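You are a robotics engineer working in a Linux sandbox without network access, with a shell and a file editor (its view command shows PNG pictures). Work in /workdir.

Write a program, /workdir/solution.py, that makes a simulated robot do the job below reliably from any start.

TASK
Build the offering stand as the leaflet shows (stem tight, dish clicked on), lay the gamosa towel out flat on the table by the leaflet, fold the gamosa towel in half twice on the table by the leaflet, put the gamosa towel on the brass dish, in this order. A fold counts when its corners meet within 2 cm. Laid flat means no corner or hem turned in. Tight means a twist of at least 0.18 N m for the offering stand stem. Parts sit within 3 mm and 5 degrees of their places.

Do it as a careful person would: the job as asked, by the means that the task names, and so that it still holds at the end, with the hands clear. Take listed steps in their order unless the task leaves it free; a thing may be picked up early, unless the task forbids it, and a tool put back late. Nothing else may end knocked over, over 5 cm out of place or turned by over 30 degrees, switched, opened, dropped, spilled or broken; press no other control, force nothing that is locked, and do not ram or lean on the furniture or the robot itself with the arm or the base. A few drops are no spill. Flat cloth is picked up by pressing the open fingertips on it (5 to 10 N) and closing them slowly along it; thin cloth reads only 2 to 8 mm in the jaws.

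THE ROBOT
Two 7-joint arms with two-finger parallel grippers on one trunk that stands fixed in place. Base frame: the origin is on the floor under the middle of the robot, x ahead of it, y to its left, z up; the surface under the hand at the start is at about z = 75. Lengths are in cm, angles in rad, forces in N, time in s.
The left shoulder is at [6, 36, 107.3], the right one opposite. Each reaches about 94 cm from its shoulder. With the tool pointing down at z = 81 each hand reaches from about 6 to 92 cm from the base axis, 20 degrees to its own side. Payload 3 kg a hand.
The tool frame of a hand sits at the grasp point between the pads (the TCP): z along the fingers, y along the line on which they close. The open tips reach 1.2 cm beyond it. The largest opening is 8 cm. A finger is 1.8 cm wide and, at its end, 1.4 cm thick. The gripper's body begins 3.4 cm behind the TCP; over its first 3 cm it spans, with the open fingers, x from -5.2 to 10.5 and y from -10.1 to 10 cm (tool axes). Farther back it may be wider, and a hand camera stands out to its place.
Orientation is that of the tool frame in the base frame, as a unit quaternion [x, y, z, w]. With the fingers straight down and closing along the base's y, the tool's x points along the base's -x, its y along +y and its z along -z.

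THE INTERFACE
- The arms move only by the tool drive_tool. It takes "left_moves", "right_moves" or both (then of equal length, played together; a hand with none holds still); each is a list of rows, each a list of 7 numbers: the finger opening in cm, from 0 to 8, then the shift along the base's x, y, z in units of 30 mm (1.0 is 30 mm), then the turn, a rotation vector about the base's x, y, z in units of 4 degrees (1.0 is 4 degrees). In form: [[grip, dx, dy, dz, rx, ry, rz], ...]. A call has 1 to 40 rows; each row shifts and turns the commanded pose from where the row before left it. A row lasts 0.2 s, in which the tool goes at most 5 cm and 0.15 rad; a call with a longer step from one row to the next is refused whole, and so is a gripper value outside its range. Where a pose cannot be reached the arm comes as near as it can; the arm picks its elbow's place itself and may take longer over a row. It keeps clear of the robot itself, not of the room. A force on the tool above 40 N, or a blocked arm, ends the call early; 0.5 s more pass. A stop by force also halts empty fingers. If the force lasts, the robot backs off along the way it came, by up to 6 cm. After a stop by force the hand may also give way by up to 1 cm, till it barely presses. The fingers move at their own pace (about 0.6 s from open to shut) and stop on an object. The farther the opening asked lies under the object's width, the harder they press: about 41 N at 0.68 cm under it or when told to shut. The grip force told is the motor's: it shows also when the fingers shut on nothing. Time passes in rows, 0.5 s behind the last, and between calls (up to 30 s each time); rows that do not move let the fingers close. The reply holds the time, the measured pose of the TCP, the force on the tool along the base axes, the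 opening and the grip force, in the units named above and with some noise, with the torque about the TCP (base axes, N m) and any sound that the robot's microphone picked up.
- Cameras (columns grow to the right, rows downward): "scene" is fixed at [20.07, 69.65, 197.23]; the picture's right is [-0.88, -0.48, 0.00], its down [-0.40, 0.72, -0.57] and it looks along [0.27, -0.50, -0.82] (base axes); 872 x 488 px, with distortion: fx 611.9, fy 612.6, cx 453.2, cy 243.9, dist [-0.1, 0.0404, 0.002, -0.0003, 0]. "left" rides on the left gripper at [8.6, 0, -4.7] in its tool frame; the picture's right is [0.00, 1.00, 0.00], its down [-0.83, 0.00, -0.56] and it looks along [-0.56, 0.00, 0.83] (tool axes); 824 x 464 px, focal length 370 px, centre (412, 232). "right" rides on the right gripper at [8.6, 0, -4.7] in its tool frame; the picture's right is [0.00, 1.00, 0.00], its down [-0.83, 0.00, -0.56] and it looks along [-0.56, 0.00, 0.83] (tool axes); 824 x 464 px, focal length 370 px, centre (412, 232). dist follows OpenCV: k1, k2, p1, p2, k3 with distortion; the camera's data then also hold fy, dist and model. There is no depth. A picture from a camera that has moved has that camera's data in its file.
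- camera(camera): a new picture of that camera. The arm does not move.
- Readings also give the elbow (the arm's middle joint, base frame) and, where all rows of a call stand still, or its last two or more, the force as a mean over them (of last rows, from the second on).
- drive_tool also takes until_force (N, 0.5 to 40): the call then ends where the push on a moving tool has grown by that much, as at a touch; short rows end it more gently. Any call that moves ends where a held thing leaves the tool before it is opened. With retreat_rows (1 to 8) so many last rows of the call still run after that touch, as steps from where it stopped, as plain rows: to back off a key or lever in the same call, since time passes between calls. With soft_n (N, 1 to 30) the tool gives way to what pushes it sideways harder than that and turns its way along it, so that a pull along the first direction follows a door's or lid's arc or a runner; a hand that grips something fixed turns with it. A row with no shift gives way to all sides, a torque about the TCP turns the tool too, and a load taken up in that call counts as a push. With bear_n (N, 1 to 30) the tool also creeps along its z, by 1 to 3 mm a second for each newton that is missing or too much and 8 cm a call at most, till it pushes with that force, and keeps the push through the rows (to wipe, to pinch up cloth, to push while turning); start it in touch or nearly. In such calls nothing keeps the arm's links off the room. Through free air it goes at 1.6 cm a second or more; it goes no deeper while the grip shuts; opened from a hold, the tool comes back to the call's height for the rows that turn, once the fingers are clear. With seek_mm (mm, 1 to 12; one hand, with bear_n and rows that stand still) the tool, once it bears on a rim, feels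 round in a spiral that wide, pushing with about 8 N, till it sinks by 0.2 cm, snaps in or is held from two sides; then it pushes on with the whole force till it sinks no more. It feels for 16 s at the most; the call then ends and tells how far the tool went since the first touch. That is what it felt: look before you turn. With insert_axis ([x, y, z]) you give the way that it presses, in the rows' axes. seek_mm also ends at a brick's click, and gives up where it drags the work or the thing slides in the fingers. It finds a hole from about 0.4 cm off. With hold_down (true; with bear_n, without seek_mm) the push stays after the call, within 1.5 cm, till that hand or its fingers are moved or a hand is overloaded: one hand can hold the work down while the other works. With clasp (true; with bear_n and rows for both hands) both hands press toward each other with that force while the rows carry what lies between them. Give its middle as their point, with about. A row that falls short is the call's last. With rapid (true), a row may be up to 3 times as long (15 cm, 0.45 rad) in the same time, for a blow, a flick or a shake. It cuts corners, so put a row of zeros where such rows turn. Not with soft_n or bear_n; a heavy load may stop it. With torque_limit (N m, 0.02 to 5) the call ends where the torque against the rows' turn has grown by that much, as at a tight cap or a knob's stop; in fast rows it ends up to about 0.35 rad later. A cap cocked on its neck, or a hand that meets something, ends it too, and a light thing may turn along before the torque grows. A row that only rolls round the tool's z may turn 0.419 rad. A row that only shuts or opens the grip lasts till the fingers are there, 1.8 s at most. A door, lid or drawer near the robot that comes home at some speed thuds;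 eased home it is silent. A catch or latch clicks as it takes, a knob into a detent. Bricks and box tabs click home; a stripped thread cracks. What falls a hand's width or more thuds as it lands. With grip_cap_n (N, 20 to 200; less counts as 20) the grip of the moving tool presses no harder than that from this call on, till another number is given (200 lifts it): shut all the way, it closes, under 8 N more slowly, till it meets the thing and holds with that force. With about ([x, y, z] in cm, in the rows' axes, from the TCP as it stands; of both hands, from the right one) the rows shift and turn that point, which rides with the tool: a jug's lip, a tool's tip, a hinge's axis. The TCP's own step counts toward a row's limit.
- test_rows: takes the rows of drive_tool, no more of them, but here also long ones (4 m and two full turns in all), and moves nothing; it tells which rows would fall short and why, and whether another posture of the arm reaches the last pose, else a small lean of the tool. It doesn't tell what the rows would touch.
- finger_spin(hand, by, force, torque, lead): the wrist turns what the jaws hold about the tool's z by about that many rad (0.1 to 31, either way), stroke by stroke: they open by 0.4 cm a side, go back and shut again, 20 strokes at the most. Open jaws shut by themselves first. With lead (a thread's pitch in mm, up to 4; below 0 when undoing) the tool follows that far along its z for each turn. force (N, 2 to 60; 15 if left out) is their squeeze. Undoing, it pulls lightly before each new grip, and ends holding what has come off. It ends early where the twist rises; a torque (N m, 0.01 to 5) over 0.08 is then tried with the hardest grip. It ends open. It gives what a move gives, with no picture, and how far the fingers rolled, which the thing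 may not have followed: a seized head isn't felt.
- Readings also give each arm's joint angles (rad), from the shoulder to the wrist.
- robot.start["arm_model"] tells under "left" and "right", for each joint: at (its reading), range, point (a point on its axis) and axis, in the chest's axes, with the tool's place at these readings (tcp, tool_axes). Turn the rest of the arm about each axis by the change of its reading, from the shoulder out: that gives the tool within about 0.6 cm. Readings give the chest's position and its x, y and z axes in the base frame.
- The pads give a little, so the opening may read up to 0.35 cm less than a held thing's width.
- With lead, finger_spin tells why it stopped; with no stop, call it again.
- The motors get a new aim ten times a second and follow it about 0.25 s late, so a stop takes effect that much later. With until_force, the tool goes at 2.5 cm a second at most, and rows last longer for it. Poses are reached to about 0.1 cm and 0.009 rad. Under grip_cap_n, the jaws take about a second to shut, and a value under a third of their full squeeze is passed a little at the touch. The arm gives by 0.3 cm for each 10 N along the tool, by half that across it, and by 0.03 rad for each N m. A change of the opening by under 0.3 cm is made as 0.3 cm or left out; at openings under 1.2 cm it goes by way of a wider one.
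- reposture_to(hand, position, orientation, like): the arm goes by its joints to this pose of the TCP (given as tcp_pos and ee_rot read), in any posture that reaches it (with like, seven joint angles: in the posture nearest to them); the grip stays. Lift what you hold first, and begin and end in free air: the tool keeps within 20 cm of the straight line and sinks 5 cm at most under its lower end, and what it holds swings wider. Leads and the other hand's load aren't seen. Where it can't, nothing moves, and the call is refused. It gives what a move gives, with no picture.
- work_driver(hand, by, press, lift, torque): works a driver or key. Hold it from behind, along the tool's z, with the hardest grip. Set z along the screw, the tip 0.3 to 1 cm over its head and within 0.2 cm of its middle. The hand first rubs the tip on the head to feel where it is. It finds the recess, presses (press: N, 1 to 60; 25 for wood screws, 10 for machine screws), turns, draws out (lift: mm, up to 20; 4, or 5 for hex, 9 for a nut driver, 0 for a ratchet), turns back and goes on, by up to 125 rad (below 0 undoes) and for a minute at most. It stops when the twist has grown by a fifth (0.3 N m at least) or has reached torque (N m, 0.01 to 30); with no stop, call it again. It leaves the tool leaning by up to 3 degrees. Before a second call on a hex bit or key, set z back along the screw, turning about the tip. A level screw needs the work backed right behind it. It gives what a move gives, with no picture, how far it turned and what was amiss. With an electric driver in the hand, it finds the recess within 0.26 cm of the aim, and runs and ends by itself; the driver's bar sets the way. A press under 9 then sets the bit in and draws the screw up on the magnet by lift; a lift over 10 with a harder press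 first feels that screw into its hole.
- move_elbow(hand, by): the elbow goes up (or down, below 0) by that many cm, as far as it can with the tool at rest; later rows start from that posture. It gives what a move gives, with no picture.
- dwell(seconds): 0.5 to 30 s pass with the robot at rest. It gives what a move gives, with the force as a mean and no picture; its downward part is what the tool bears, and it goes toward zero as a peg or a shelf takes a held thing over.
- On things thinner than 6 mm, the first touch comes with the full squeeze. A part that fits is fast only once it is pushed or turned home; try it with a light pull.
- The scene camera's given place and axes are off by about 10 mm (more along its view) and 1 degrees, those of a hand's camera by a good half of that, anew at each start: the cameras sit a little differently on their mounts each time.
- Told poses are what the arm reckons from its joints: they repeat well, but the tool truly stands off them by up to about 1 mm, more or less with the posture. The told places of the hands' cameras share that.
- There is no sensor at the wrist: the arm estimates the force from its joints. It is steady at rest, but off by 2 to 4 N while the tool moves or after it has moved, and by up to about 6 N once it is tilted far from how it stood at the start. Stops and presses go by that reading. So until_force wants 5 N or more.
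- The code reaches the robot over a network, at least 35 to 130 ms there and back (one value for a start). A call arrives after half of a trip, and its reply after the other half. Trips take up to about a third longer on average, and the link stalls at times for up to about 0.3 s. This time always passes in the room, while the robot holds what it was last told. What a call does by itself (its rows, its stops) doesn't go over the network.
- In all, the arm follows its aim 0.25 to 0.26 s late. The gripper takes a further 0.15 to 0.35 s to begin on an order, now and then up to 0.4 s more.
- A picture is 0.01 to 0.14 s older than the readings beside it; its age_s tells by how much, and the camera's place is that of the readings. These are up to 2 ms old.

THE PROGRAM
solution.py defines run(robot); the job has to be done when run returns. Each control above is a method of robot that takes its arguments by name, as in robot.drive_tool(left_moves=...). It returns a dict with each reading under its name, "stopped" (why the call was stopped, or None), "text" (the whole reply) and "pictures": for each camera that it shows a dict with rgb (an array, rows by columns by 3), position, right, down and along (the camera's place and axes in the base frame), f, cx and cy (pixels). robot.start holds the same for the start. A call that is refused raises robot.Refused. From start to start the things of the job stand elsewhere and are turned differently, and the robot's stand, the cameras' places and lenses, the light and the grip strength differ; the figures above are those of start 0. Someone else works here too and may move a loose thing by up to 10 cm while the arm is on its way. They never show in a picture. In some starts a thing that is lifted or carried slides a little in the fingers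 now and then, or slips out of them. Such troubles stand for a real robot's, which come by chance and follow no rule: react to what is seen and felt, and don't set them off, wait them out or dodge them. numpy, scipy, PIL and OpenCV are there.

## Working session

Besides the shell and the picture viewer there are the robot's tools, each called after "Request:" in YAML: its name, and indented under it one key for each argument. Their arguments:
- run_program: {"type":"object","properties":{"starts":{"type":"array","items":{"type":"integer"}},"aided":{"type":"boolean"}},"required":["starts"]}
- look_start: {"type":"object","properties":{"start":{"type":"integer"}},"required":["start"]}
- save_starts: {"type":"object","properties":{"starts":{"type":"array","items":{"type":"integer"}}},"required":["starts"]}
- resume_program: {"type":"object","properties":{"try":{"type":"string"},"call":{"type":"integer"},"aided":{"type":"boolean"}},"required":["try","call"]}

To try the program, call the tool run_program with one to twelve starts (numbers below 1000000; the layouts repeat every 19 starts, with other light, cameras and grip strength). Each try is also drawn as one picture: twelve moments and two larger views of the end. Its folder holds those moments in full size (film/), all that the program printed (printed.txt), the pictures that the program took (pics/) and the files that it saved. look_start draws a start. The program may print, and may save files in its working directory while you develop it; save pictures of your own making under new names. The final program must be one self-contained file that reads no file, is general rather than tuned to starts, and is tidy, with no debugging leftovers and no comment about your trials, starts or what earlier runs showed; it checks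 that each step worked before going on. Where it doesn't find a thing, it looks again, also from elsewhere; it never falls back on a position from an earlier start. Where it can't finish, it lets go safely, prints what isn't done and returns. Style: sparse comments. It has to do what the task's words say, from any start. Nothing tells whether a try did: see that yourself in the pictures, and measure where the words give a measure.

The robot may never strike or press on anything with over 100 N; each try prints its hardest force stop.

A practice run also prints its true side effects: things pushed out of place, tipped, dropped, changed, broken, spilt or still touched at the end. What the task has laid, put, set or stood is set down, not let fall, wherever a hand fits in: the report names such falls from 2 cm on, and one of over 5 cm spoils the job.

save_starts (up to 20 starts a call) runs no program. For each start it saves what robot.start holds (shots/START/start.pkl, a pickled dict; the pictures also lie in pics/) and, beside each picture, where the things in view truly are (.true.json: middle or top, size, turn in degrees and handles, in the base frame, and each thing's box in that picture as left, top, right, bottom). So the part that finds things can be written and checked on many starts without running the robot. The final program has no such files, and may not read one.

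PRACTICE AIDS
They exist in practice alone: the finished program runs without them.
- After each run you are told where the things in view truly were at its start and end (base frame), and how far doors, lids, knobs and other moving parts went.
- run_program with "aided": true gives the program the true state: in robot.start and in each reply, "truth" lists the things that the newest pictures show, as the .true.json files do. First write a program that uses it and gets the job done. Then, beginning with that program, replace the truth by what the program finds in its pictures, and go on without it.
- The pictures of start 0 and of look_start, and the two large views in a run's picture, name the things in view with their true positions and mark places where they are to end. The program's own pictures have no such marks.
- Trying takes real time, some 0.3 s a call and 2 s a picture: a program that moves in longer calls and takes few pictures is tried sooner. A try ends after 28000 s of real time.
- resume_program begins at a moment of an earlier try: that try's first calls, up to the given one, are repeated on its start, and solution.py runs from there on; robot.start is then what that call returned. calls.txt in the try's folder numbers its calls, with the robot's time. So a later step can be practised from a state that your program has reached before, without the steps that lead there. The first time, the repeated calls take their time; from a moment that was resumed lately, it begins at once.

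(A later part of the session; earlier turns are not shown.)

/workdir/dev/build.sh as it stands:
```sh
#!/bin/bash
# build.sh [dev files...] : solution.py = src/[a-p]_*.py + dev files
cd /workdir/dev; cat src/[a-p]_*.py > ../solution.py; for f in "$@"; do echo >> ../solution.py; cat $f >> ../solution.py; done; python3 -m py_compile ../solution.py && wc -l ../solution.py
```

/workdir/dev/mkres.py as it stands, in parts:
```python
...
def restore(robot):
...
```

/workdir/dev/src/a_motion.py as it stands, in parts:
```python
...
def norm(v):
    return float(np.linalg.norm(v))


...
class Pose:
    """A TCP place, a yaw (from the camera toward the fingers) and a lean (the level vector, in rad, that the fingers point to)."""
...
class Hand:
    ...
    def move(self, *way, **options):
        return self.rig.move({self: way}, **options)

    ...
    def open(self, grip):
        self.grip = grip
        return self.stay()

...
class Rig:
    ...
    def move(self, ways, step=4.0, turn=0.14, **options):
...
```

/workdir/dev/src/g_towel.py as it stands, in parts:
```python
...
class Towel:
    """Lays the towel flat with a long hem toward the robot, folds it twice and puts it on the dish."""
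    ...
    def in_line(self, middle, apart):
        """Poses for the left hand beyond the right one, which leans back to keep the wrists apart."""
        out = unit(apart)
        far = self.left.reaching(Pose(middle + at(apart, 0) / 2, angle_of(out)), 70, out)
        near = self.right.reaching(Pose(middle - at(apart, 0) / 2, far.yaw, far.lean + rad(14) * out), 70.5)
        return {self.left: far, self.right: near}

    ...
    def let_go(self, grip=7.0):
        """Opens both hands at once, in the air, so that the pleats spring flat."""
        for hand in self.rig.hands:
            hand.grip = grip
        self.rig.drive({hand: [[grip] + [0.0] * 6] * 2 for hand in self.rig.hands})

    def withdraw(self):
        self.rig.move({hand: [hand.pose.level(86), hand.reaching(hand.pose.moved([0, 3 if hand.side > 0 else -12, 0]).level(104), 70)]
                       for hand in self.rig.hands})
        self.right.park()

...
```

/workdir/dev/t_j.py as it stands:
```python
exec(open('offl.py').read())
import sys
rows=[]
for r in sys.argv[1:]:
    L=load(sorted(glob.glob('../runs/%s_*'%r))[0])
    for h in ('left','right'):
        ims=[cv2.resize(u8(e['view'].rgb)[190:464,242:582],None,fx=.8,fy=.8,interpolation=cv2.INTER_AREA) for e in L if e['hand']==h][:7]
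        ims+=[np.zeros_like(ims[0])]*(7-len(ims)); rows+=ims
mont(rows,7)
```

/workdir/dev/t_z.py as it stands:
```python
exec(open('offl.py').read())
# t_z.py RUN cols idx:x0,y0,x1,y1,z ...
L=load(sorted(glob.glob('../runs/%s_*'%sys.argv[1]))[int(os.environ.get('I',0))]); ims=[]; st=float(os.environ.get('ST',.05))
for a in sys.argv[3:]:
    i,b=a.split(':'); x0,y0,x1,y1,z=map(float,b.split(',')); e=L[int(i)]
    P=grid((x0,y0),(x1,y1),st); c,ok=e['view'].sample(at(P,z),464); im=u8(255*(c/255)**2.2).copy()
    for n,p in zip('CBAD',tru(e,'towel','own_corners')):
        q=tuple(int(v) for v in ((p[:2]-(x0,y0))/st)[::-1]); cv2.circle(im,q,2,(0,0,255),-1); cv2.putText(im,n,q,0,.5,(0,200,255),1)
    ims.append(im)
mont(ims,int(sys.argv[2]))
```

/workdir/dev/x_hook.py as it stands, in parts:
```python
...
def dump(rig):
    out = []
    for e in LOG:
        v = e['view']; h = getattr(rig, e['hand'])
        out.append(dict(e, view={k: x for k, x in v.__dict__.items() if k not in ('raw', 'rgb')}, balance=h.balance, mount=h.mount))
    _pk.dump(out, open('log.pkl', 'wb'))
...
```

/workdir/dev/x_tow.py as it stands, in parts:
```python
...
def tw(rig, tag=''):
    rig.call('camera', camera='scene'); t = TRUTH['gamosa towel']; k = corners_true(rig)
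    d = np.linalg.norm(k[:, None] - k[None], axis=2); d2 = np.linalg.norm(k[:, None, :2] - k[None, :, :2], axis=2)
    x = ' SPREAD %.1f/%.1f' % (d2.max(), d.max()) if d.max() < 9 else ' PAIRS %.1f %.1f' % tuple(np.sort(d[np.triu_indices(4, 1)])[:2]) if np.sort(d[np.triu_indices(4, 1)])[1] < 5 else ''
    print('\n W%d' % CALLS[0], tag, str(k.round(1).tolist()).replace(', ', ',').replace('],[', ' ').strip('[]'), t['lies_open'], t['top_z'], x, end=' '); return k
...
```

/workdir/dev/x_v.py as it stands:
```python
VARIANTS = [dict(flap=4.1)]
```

Request:
resume_program:
  try: "100_start100"
  call: 287
  aided: true

```text
start 100: the program ran to its end; ended at 531 s after 34 calls; force stops 0; side effects: none; picture: runs/108_start100/film.png
truly, at the start (base frame, cm): offering stand foot middle [61.0, -39.9, 80.3], turned -91.0 degrees; petal ring middle [43.5, -27.0, 75.6], turned 20.0 degrees; silver collar middle [43.2, -37.3, 76.0], turned -3.0 degrees; offering stand stem middle [45.6, -47.0, 77.5], turned -105.0 degrees; brass dish middle [59.0, -14.0, 76.7], turned -90.0 degrees; gamosa towel middle [52.5, 16.8, 76.9], its own corners [[46.2, 20.7, 76.1], [46.1, 7.8, 78.3], [55.0, 2.1, 76.1], [58.4, 21.9, 75.1]], 28% lying open; table by the leaflet top [59.5, -10.0, 75.0], turned -90.0 degrees; brass dish top [59.0, -14.0, 76.5], turned -90.0 degrees
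truly, at the end (base frame, cm): offering stand foot middle [61.0, -40.3, 80.3], turned -83.0 degrees; brass dish middle [61.0, -40.3, 91.7], turned -123.0 degrees; gamosa towel middle [49.3, 2.9, 75.5], its own corners [[43.3, -7.5, 75.1], [42.3, -5.6, 75.1], [42.1, -5.9, 75.2], [42.5, -6.9, 75.4]], 27% lying open; brass dish top [61.0, -40.3, 91.5], turned -123.0 degrees; offering stand leaflet middle [85.0, -10.0, 88.3], turned -90.0 degrees
{'flap': 4.1} 10:32:17

 W1 start 30.4,4.2,75.1 29.4,4.6,75.1 3.0,4.1,75.1 3.8,3.1,75.2 0.52 76.7  PAIRS 1.1 1.3 z76.36/76.40 z76.36/76.41 z76.39/76.39 z76.44/76.40 GAPS 0.54 0.61

 W28 landed 5.8,2.0,75.1 4.8,3.9,75.1 17.6,3.0,82.7 16.9,2.4,84.5 0.32 85.0  PAIRS 2.0 2.1 
 W32 end 5.8,2.0,75.1 4.8,3.9,75.1 4.6,3.6,75.2 5.0,2.6,75.4 0.27 78.6  SPREAD 2.1/2.1 10:37:03
```

```bash
cd /workdir/dev; python3 t_j.py 108
```

```text
(no output)
```

View /workdir/tmp/a.png

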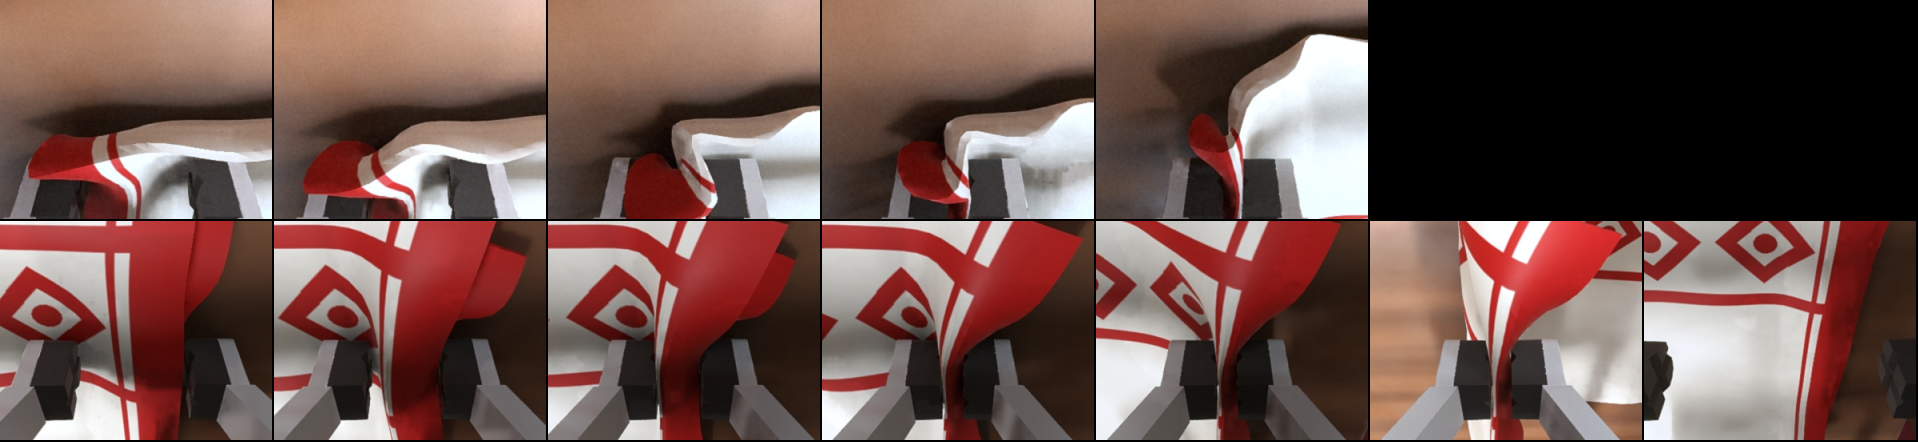

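```bash
cd /workdir
ls runs/019_start2 runs/061_start100; python3 - <<'E'
import glob,re,numpy as np,itertools
for f in sorted(glob.glob('runs/0[0-9][0-9]_*/printed.txt')):
    t=open(f).read()
    for line in t.split('\n'):
        nums=re.findall(r'-?\d+\.\d+',line)
        v=[float(x) for x in nums]
        for i in range(len(v)-11):
            k=np.array(v[i:i+12]).reshape(4,3)
            if (abs(k[:,2]-75.6)<1.2).all():
                d=lambda a,b:np.linalg.norm(k[a,:2]-k[b,:2])
                if 39<d(0,1)<43 and 24<d(1,2)<28 and 39<d(2,3)<43 and 24<d(3,0)<28:
                    print(f[5:17],'CB %.1f AD %.1f BA %.1f DC %.1f  AC %.1f BD %.1f'%(d(0,1),d(2,3),d(1,2),d(3,0),d(0,2),d(1,3)),k[:,2]); break
E
```

```text
runs/019_start2:
calls.txt
film
film.png
pics
printed.txt
solution.py

runs/061_start100:
calls.txt
film
film.png
log.pkl
pics
printed.txt
solution.py
019_start2/p CB 41.2 AD 40.3 BA 25.1 DC 25.9  AC 48.7 BD 47.4 [75.1 75.1 75.1 75.1]
019_start2/p CB 41.5 AD 39.2 BA 26.0 DC 26.2  AC 48.3 BD 47.8 [75.1 75.1 75.3 75.1]
021_start2/p CB 41.5 AD 39.2 BA 26.0 DC 26.2  AC 48.3 BD 47.8 [75.1 75.1 75.3 75.1]
022_start2/p CB 41.5 AD 39.2 BA 26.0 DC 26.2  AC 48.3 BD 47.8 [75.1 75.1 75.3 75.1]
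023_start2/p CB 41.5 AD 39.2 BA 26.0 DC 26.2  AC 48.3 BD 47.8 [75.1 75.1 75.3 75.1]
024_start2/p CB 41.5 AD 39.2 BA 26.0 DC 26.2  AC 48.3 BD 47.8 [75.1 75.1 75.3 75.1]
036_start2/p CB 41.5 AD 39.2 BA 26.0 DC 26.2  AC 48.3 BD 47.8 [75.1 75.1 75.3 75.1]
036_start2/p CB 40.1 AD 40.4 BA 24.7 DC 25.0  AC 47.3 BD 47.3 [75.1 75.1 75.2 75.1]
036_start2/p CB 40.1 AD 40.4 BA 24.7 DC 25.0  AC 47.3 BD 47.3 [75.1 75.1 75.2 75.1]
036_start2/p CB 40.1 AD 40.4 BA 24.7 DC 25.0  AC 47.3 BD 47.3 [75.1 75.1 75.2 75.1]
036_start2/p CB 40.1 AD 40.6 BA 24.7 DC 25.0  AC 47.3 BD 47.5 [75.1 75.1 75.2 75.1]
036_start2/p CB 40.1 AD 40.7 BA 24.7 DC 25.0  AC 47.3 BD 47.6 [75.1 75.1 75.2 75.1]
036_start2/p CB 40.1 AD 40.7 BA 25.0 DC 25.0  AC 47.4 BD 47.6 [75.1 75.1 75.2 75.1]
036_start2/p CB 40.1 AD 40.7 BA 24.9 DC 25.0  AC 47.4 BD 47.6 [75.1 75.1 75.2 75.1]
036_start2/p CB 40.1 AD 40.7 BA 24.9 DC 25.0  AC 47.4 BD 47.6 [75.1 75.1 75.2 75.1]
036_start2/p CB 40.1 AD 40.7 BA 24.9 DC 25.0  AC 47.4 BD 47.6 [75.1 75.1 75.2 75.1]
037_start2/p CB 41.5 AD 39.2 BA 26.0 DC 26.2  AC 48.3 BD 47.8 [75.1 75.1 75.3 75.1]
038_start2/p CB 41.5 AD 39.2 BA 26.0 DC 26.2  AC 48.3 BD 47.8 [75.1 75.1 75.3 75.1]
039_start2/p CB 41.5 AD 39.2 BA 26.0 DC 26.2  AC 48.3 BD 47.8 [75.1 75.1 75.3 75.1]
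060_start100 CB 41.4 AD 39.7 BA 25.2 DC 26.4  AC 48.4 BD 47.7 [75.1 75.5 76.  75.1]
061_start100 CB 39.9 AD 39.9 BA 25.4 DC 26.4  AC 48.4 BD 46.7 [75.1 75.4 75.9 75.1]
061_start100 CB 40.9 AD 41.4 BA 26.1 DC 26.7  AC 49.4 BD 48.5 [75.1 75.6 75.5 75.1]
066_start100 CB 40.7 AD 40.6 BA 24.1 DC 26.7  AC 48.4 BD 47.4 [75.1 75.6 76.  75.1]
066_start100 CB 40.8 AD 40.1 BA 25.4 DC 24.4  AC 48.5 BD 46.5 [75.1 75.6 76.  75.1]
067_start100 CB 40.9 AD 41.4 BA 26.1 DC 26.7  AC 49.4 BD 48.5 [75.1 75.6 75.5 75.1]
067_start100 CB 40.9 AD 41.4 BA 26.0 DC 26.7  AC 49.3 BD 48.5 [75.1 75.6 75.5 75.1]
067_start100 CB 40.9 AD 41.1 BA 26.0 DC 26.7  AC 49.1 BD 48.4 [75.1 75.6 75.6 75.1]
067_start100 CB 40.9 AD 40.6 BA 25.9 DC 26.6  AC 48.6 BD 48.4 [75.1 75.6 75.4 75.1]
067_start100 CB 40.9 AD 40.0 BA 24.5 DC 26.7  AC 47.5 BD 48.3 [75.1 75.6 75.1 75.1]
067_start100 CB 40.9 AD 39.9 BA 24.4 DC 26.1  AC 47.4 BD 47.9 [75.1 75.6 75.1 75.2]
067_start100 CB 40.9 AD 39.7 BA 24.4 DC 25.7  AC 47.4 BD 47.5 [75.1 75.6 75.1 75.5]
067_start100 CB 40.9 AD 39.3 BA 24.4 DC 25.8  AC 47.4 BD 47.2 [75.1 75.6 75.1 75.1]
085_start100 CB 40.9 AD 41.4 BA 26.1 DC 26.7  AC 49.4 BD 48.5 [75.1 75.6 75.5 75.1]
093_start100 CB 40.9 AD 41.4 BA 26.1 DC 26.7  AC 49.4 BD 48.5 [75.1 75.6 75.5 75.1]
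098_start100 CB 40.9 AD 41.4 BA 26.1 DC 26.7  AC 49.4 BD 48.5 [75.1 75.6 75.5 75.1]
099_start100 CB 40.9 AD 41.4 BA 26.1 DC 26.7  AC 49.4 BD 48.5 [75.1 75.6 75.5 75.1]
```

```bash
cd /workdir/dev; sed -n 272,288p ../runs/100_start100/calls.txt | tr '\n' ';'; cat > x_s1.py <<'E'
def land(t, way, rel=4):
    rig = t.rig; L, R = hands = rig.hands
    x = t.near + 13; square = np.array([20.7, 0]); square[0] = norm(L.pos - R.pos)
    def trace(*way):
        poses = [t.in_line(np.array([x, y, z]), square) for y, z, _ in way]
        rig.move({h: [Pose(p[h].pos, p[h].yaw, p[h].lean + [0, -rad(w[2])]) for p, w in zip(poses, way)] for h in hands}, step=1.2, turn=0.1)
    for part in way:
        trace(*part); tw(rig, str(part[-1]))
    t.let_go(rel); t.withdraw(); tw(rig, 'end')
def run(robot):
    rig, dish = restore(robot); t = Towel(rig, dish); t.tolerance = 9
    c = robot.start['clock']; v = VARIANTS[min(VARIANTS, key=lambda k: abs(k - c))]
    print(c, v, _tm.strftime('%H:%M:%S'))
    try: land(t, v)
    except Trouble as e: print('TROUBLE', e); tw(rig)
    finally: dump(rig); print(_tm.strftime('%H:%M:%S'))
E
```

```text
272 449.3 s drive_tool;273 451.4 s drive_tool;274 452.9 s drive_tool;275 453.7 s drive_tool;276 454.5 s drive_tool;277 456.4 s drive_tool;278 465.2 s drive_tool;279 466.5 s drive_tool;280 475.1 s drive_tool;281 476.8 s dwell;282 483.4 s drive_tool;283 485.1 s drive_tool;284 487.3 s drive_tool;285 487.4 s test_rows;286 488.6 s drive_tool;287 491.5 s reposture_to;288 491.7 s camera;
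```

```bash
cd /workdir/dev; cat > x_v.py <<'E'
VARIANTS = {475.1: [[(-4, 95.5, 0), (3, 92, 10), (9, 88, 35), (17, 87, 35)], [(19.5, 83.5, 15), (21, 80, 0)]],
            476.8: [[(-4, 95.5, 0), (3, 92, 0), (9, 88, 0), (17, 87, 0)], [(19.5, 83.5, 0), (21, 80, 0)]]}
E
./build.sh x_hook.py x_res.py x_tow.py x_v.py x_s1.py
```

```text
1664 ../solution.py
```

Request:
resume_program:
  try: "100_start100"
  call: 280
  aided: true

```text
start 100: the program ran to its end; ended at 491 s after 11 calls; force stops 0; side effects: none; picture: runs/109_start100/film.png
truly, at the start (base frame, cm): offering stand foot middle [61.0, -39.9, 80.3], turned -91.0 degrees; petal ring middle [43.5, -27.0, 75.6], turned 20.0 degrees; silver collar middle [43.2, -37.3, 76.0], turned -3.0 degrees; offering stand stem middle [45.6, -47.0, 77.5], turned -105.0 degrees; brass dish middle [59.0, -14.0, 76.7], turned -90.0 degrees; gamosa towel middle [52.5, 16.8, 76.9], its own corners [[46.2, 20.7, 76.1], [46.1, 7.8, 78.3], [55.0, 2.1, 76.1], [58.4, 21.9, 75.1]], 28% lying open; table by the leaflet top [59.5, -10.0, 75.0], turned -90.0 degrees; brass dish top [59.0, -14.0, 76.5], turned -90.0 degrees
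truly, at the end (base frame, cm): offering stand foot middle [61.0, -40.3, 80.3], turned -83.0 degrees; brass dish middle [61.0, -40.3, 91.7], turned -123.0 degrees; gamosa towel middle [54.0, 3.8, 75.3], its own corners [[67.7, -6.0, 75.1], [66.6, -5.4, 75.1], [40.3, -5.5, 75.1], [41.1, -6.8, 75.1]], 51% lying open; table by the leaflet top [59.5, -10.0, 75.0], turned -90.0 degrees; brass dish top [61.0, -40.3, 91.5], turned -123.0 degrees; offering stand leaflet middle [85.0, -10.0, 88.3], turned -90.0 degrees
475.1 [[(-4, 95.5, 0), (3, 92, 10), (9, 88, 35), (17, 87, 35)], [(19.5, 83.5, 15), (21, 80, 0)]] 10:43:28

 W2 (17, 87, 35) 30.3,3.2,75.1 29.2,4.0,75.1 2.9,3.6,75.1 3.7,2.2,75.1 0.37 87.3  PAIRS 1.4 1.6 
 W4 (21, 80, 0) 30.2,3.5,75.1 29.1,4.1,75.1 2.8,4.0,75.1 3.6,2.8,75.1 0.46 80.3  PAIRS 1.3 1.4 
 W10 end 30.2,3.5,75.1 29.1,4.1,75.1 2.8,4.0,75.1 3.6,2.7,75.1 0.51 76.8  PAIRS 1.3 1.5 10:45:23
```

Request:
resume_program:
  try: "100_start100"
  call: 281
  aided: true

```text
start 100: the program ran to its end; ended at 493 s after 11 calls; force stops 0; side effects: none; picture: runs/110_start100/film.png
truly, at the start (base frame, cm): offering stand foot middle [61.0, -39.9, 80.3], turned -91.0 degrees; petal ring middle [43.5, -27.0, 75.6], turned 20.0 degrees; silver collar middle [43.2, -37.3, 76.0], turned -3.0 degrees; offering stand stem middle [45.6, -47.0, 77.5], turned -105.0 degrees; brass dish middle [59.0, -14.0, 76.7], turned -90.0 degrees; gamosa towel middle [52.5, 16.8, 76.9], its own corners [[46.2, 20.7, 76.1], [46.1, 7.8, 78.3], [55.0, 2.1, 76.1], [58.4, 21.9, 75.1]], 28% lying open; table by the leaflet top [59.5, -10.0, 75.0], turned -90.0 degrees; brass dish top [59.0, -14.0, 76.5], turned -90.0 degrees
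truly, at the end (base frame, cm): offering stand foot middle [61.0, -40.3, 80.3], turned -83.0 degrees; brass dish middle [61.0, -40.3, 91.7], turned -123.0 degrees; gamosa towel middle [54.0, 4.7, 75.3], its own corners [[67.7, -5.2, 75.1], [66.8, -4.2, 75.1], [40.5, -4.9, 75.1], [41.1, -5.9, 75.2]], 50% lying open; table by the leaflet top [59.5, -10.0, 75.0], turned -90.0 degrees; brass dish top [61.0, -40.3, 91.5], turned -123.0 degrees; offering stand leaflet middle [85.0, -10.0, 88.3], turned -90.0 degrees
476.8 [[(-4, 95.5, 0), (3, 92, 0), (9, 88, 0), (17, 87, 0)], [(19.5, 83.5, 0), (21, 80, 0)]] 10:48:12

 W2 (17, 87, 0) 30.1,4.1,75.1 29.3,5.3,75.1 3.0,4.6,75.1 3.6,3.5,75.2 0.34 87.3  PAIRS 1.3 1.4 
 W4 (21, 80, 0) 30.2,4.3,75.1 29.3,5.3,75.1 3.0,4.6,75.1 3.6,3.6,75.2 0.44 80.4  PAIRS 1.2 1.3 
 W10 end 30.2,4.3,75.1 29.3,5.3,75.1 3.0,4.6,75.1 3.6,3.6,75.2 0.5 77.0  PAIRS 1.2 1.3 10:49:59
```

```bash
cd /workdir/dev
ST=.045 python3 t_z.py 107 1 0:0,-7,33,42,75.1
```

```text
(no output)
```

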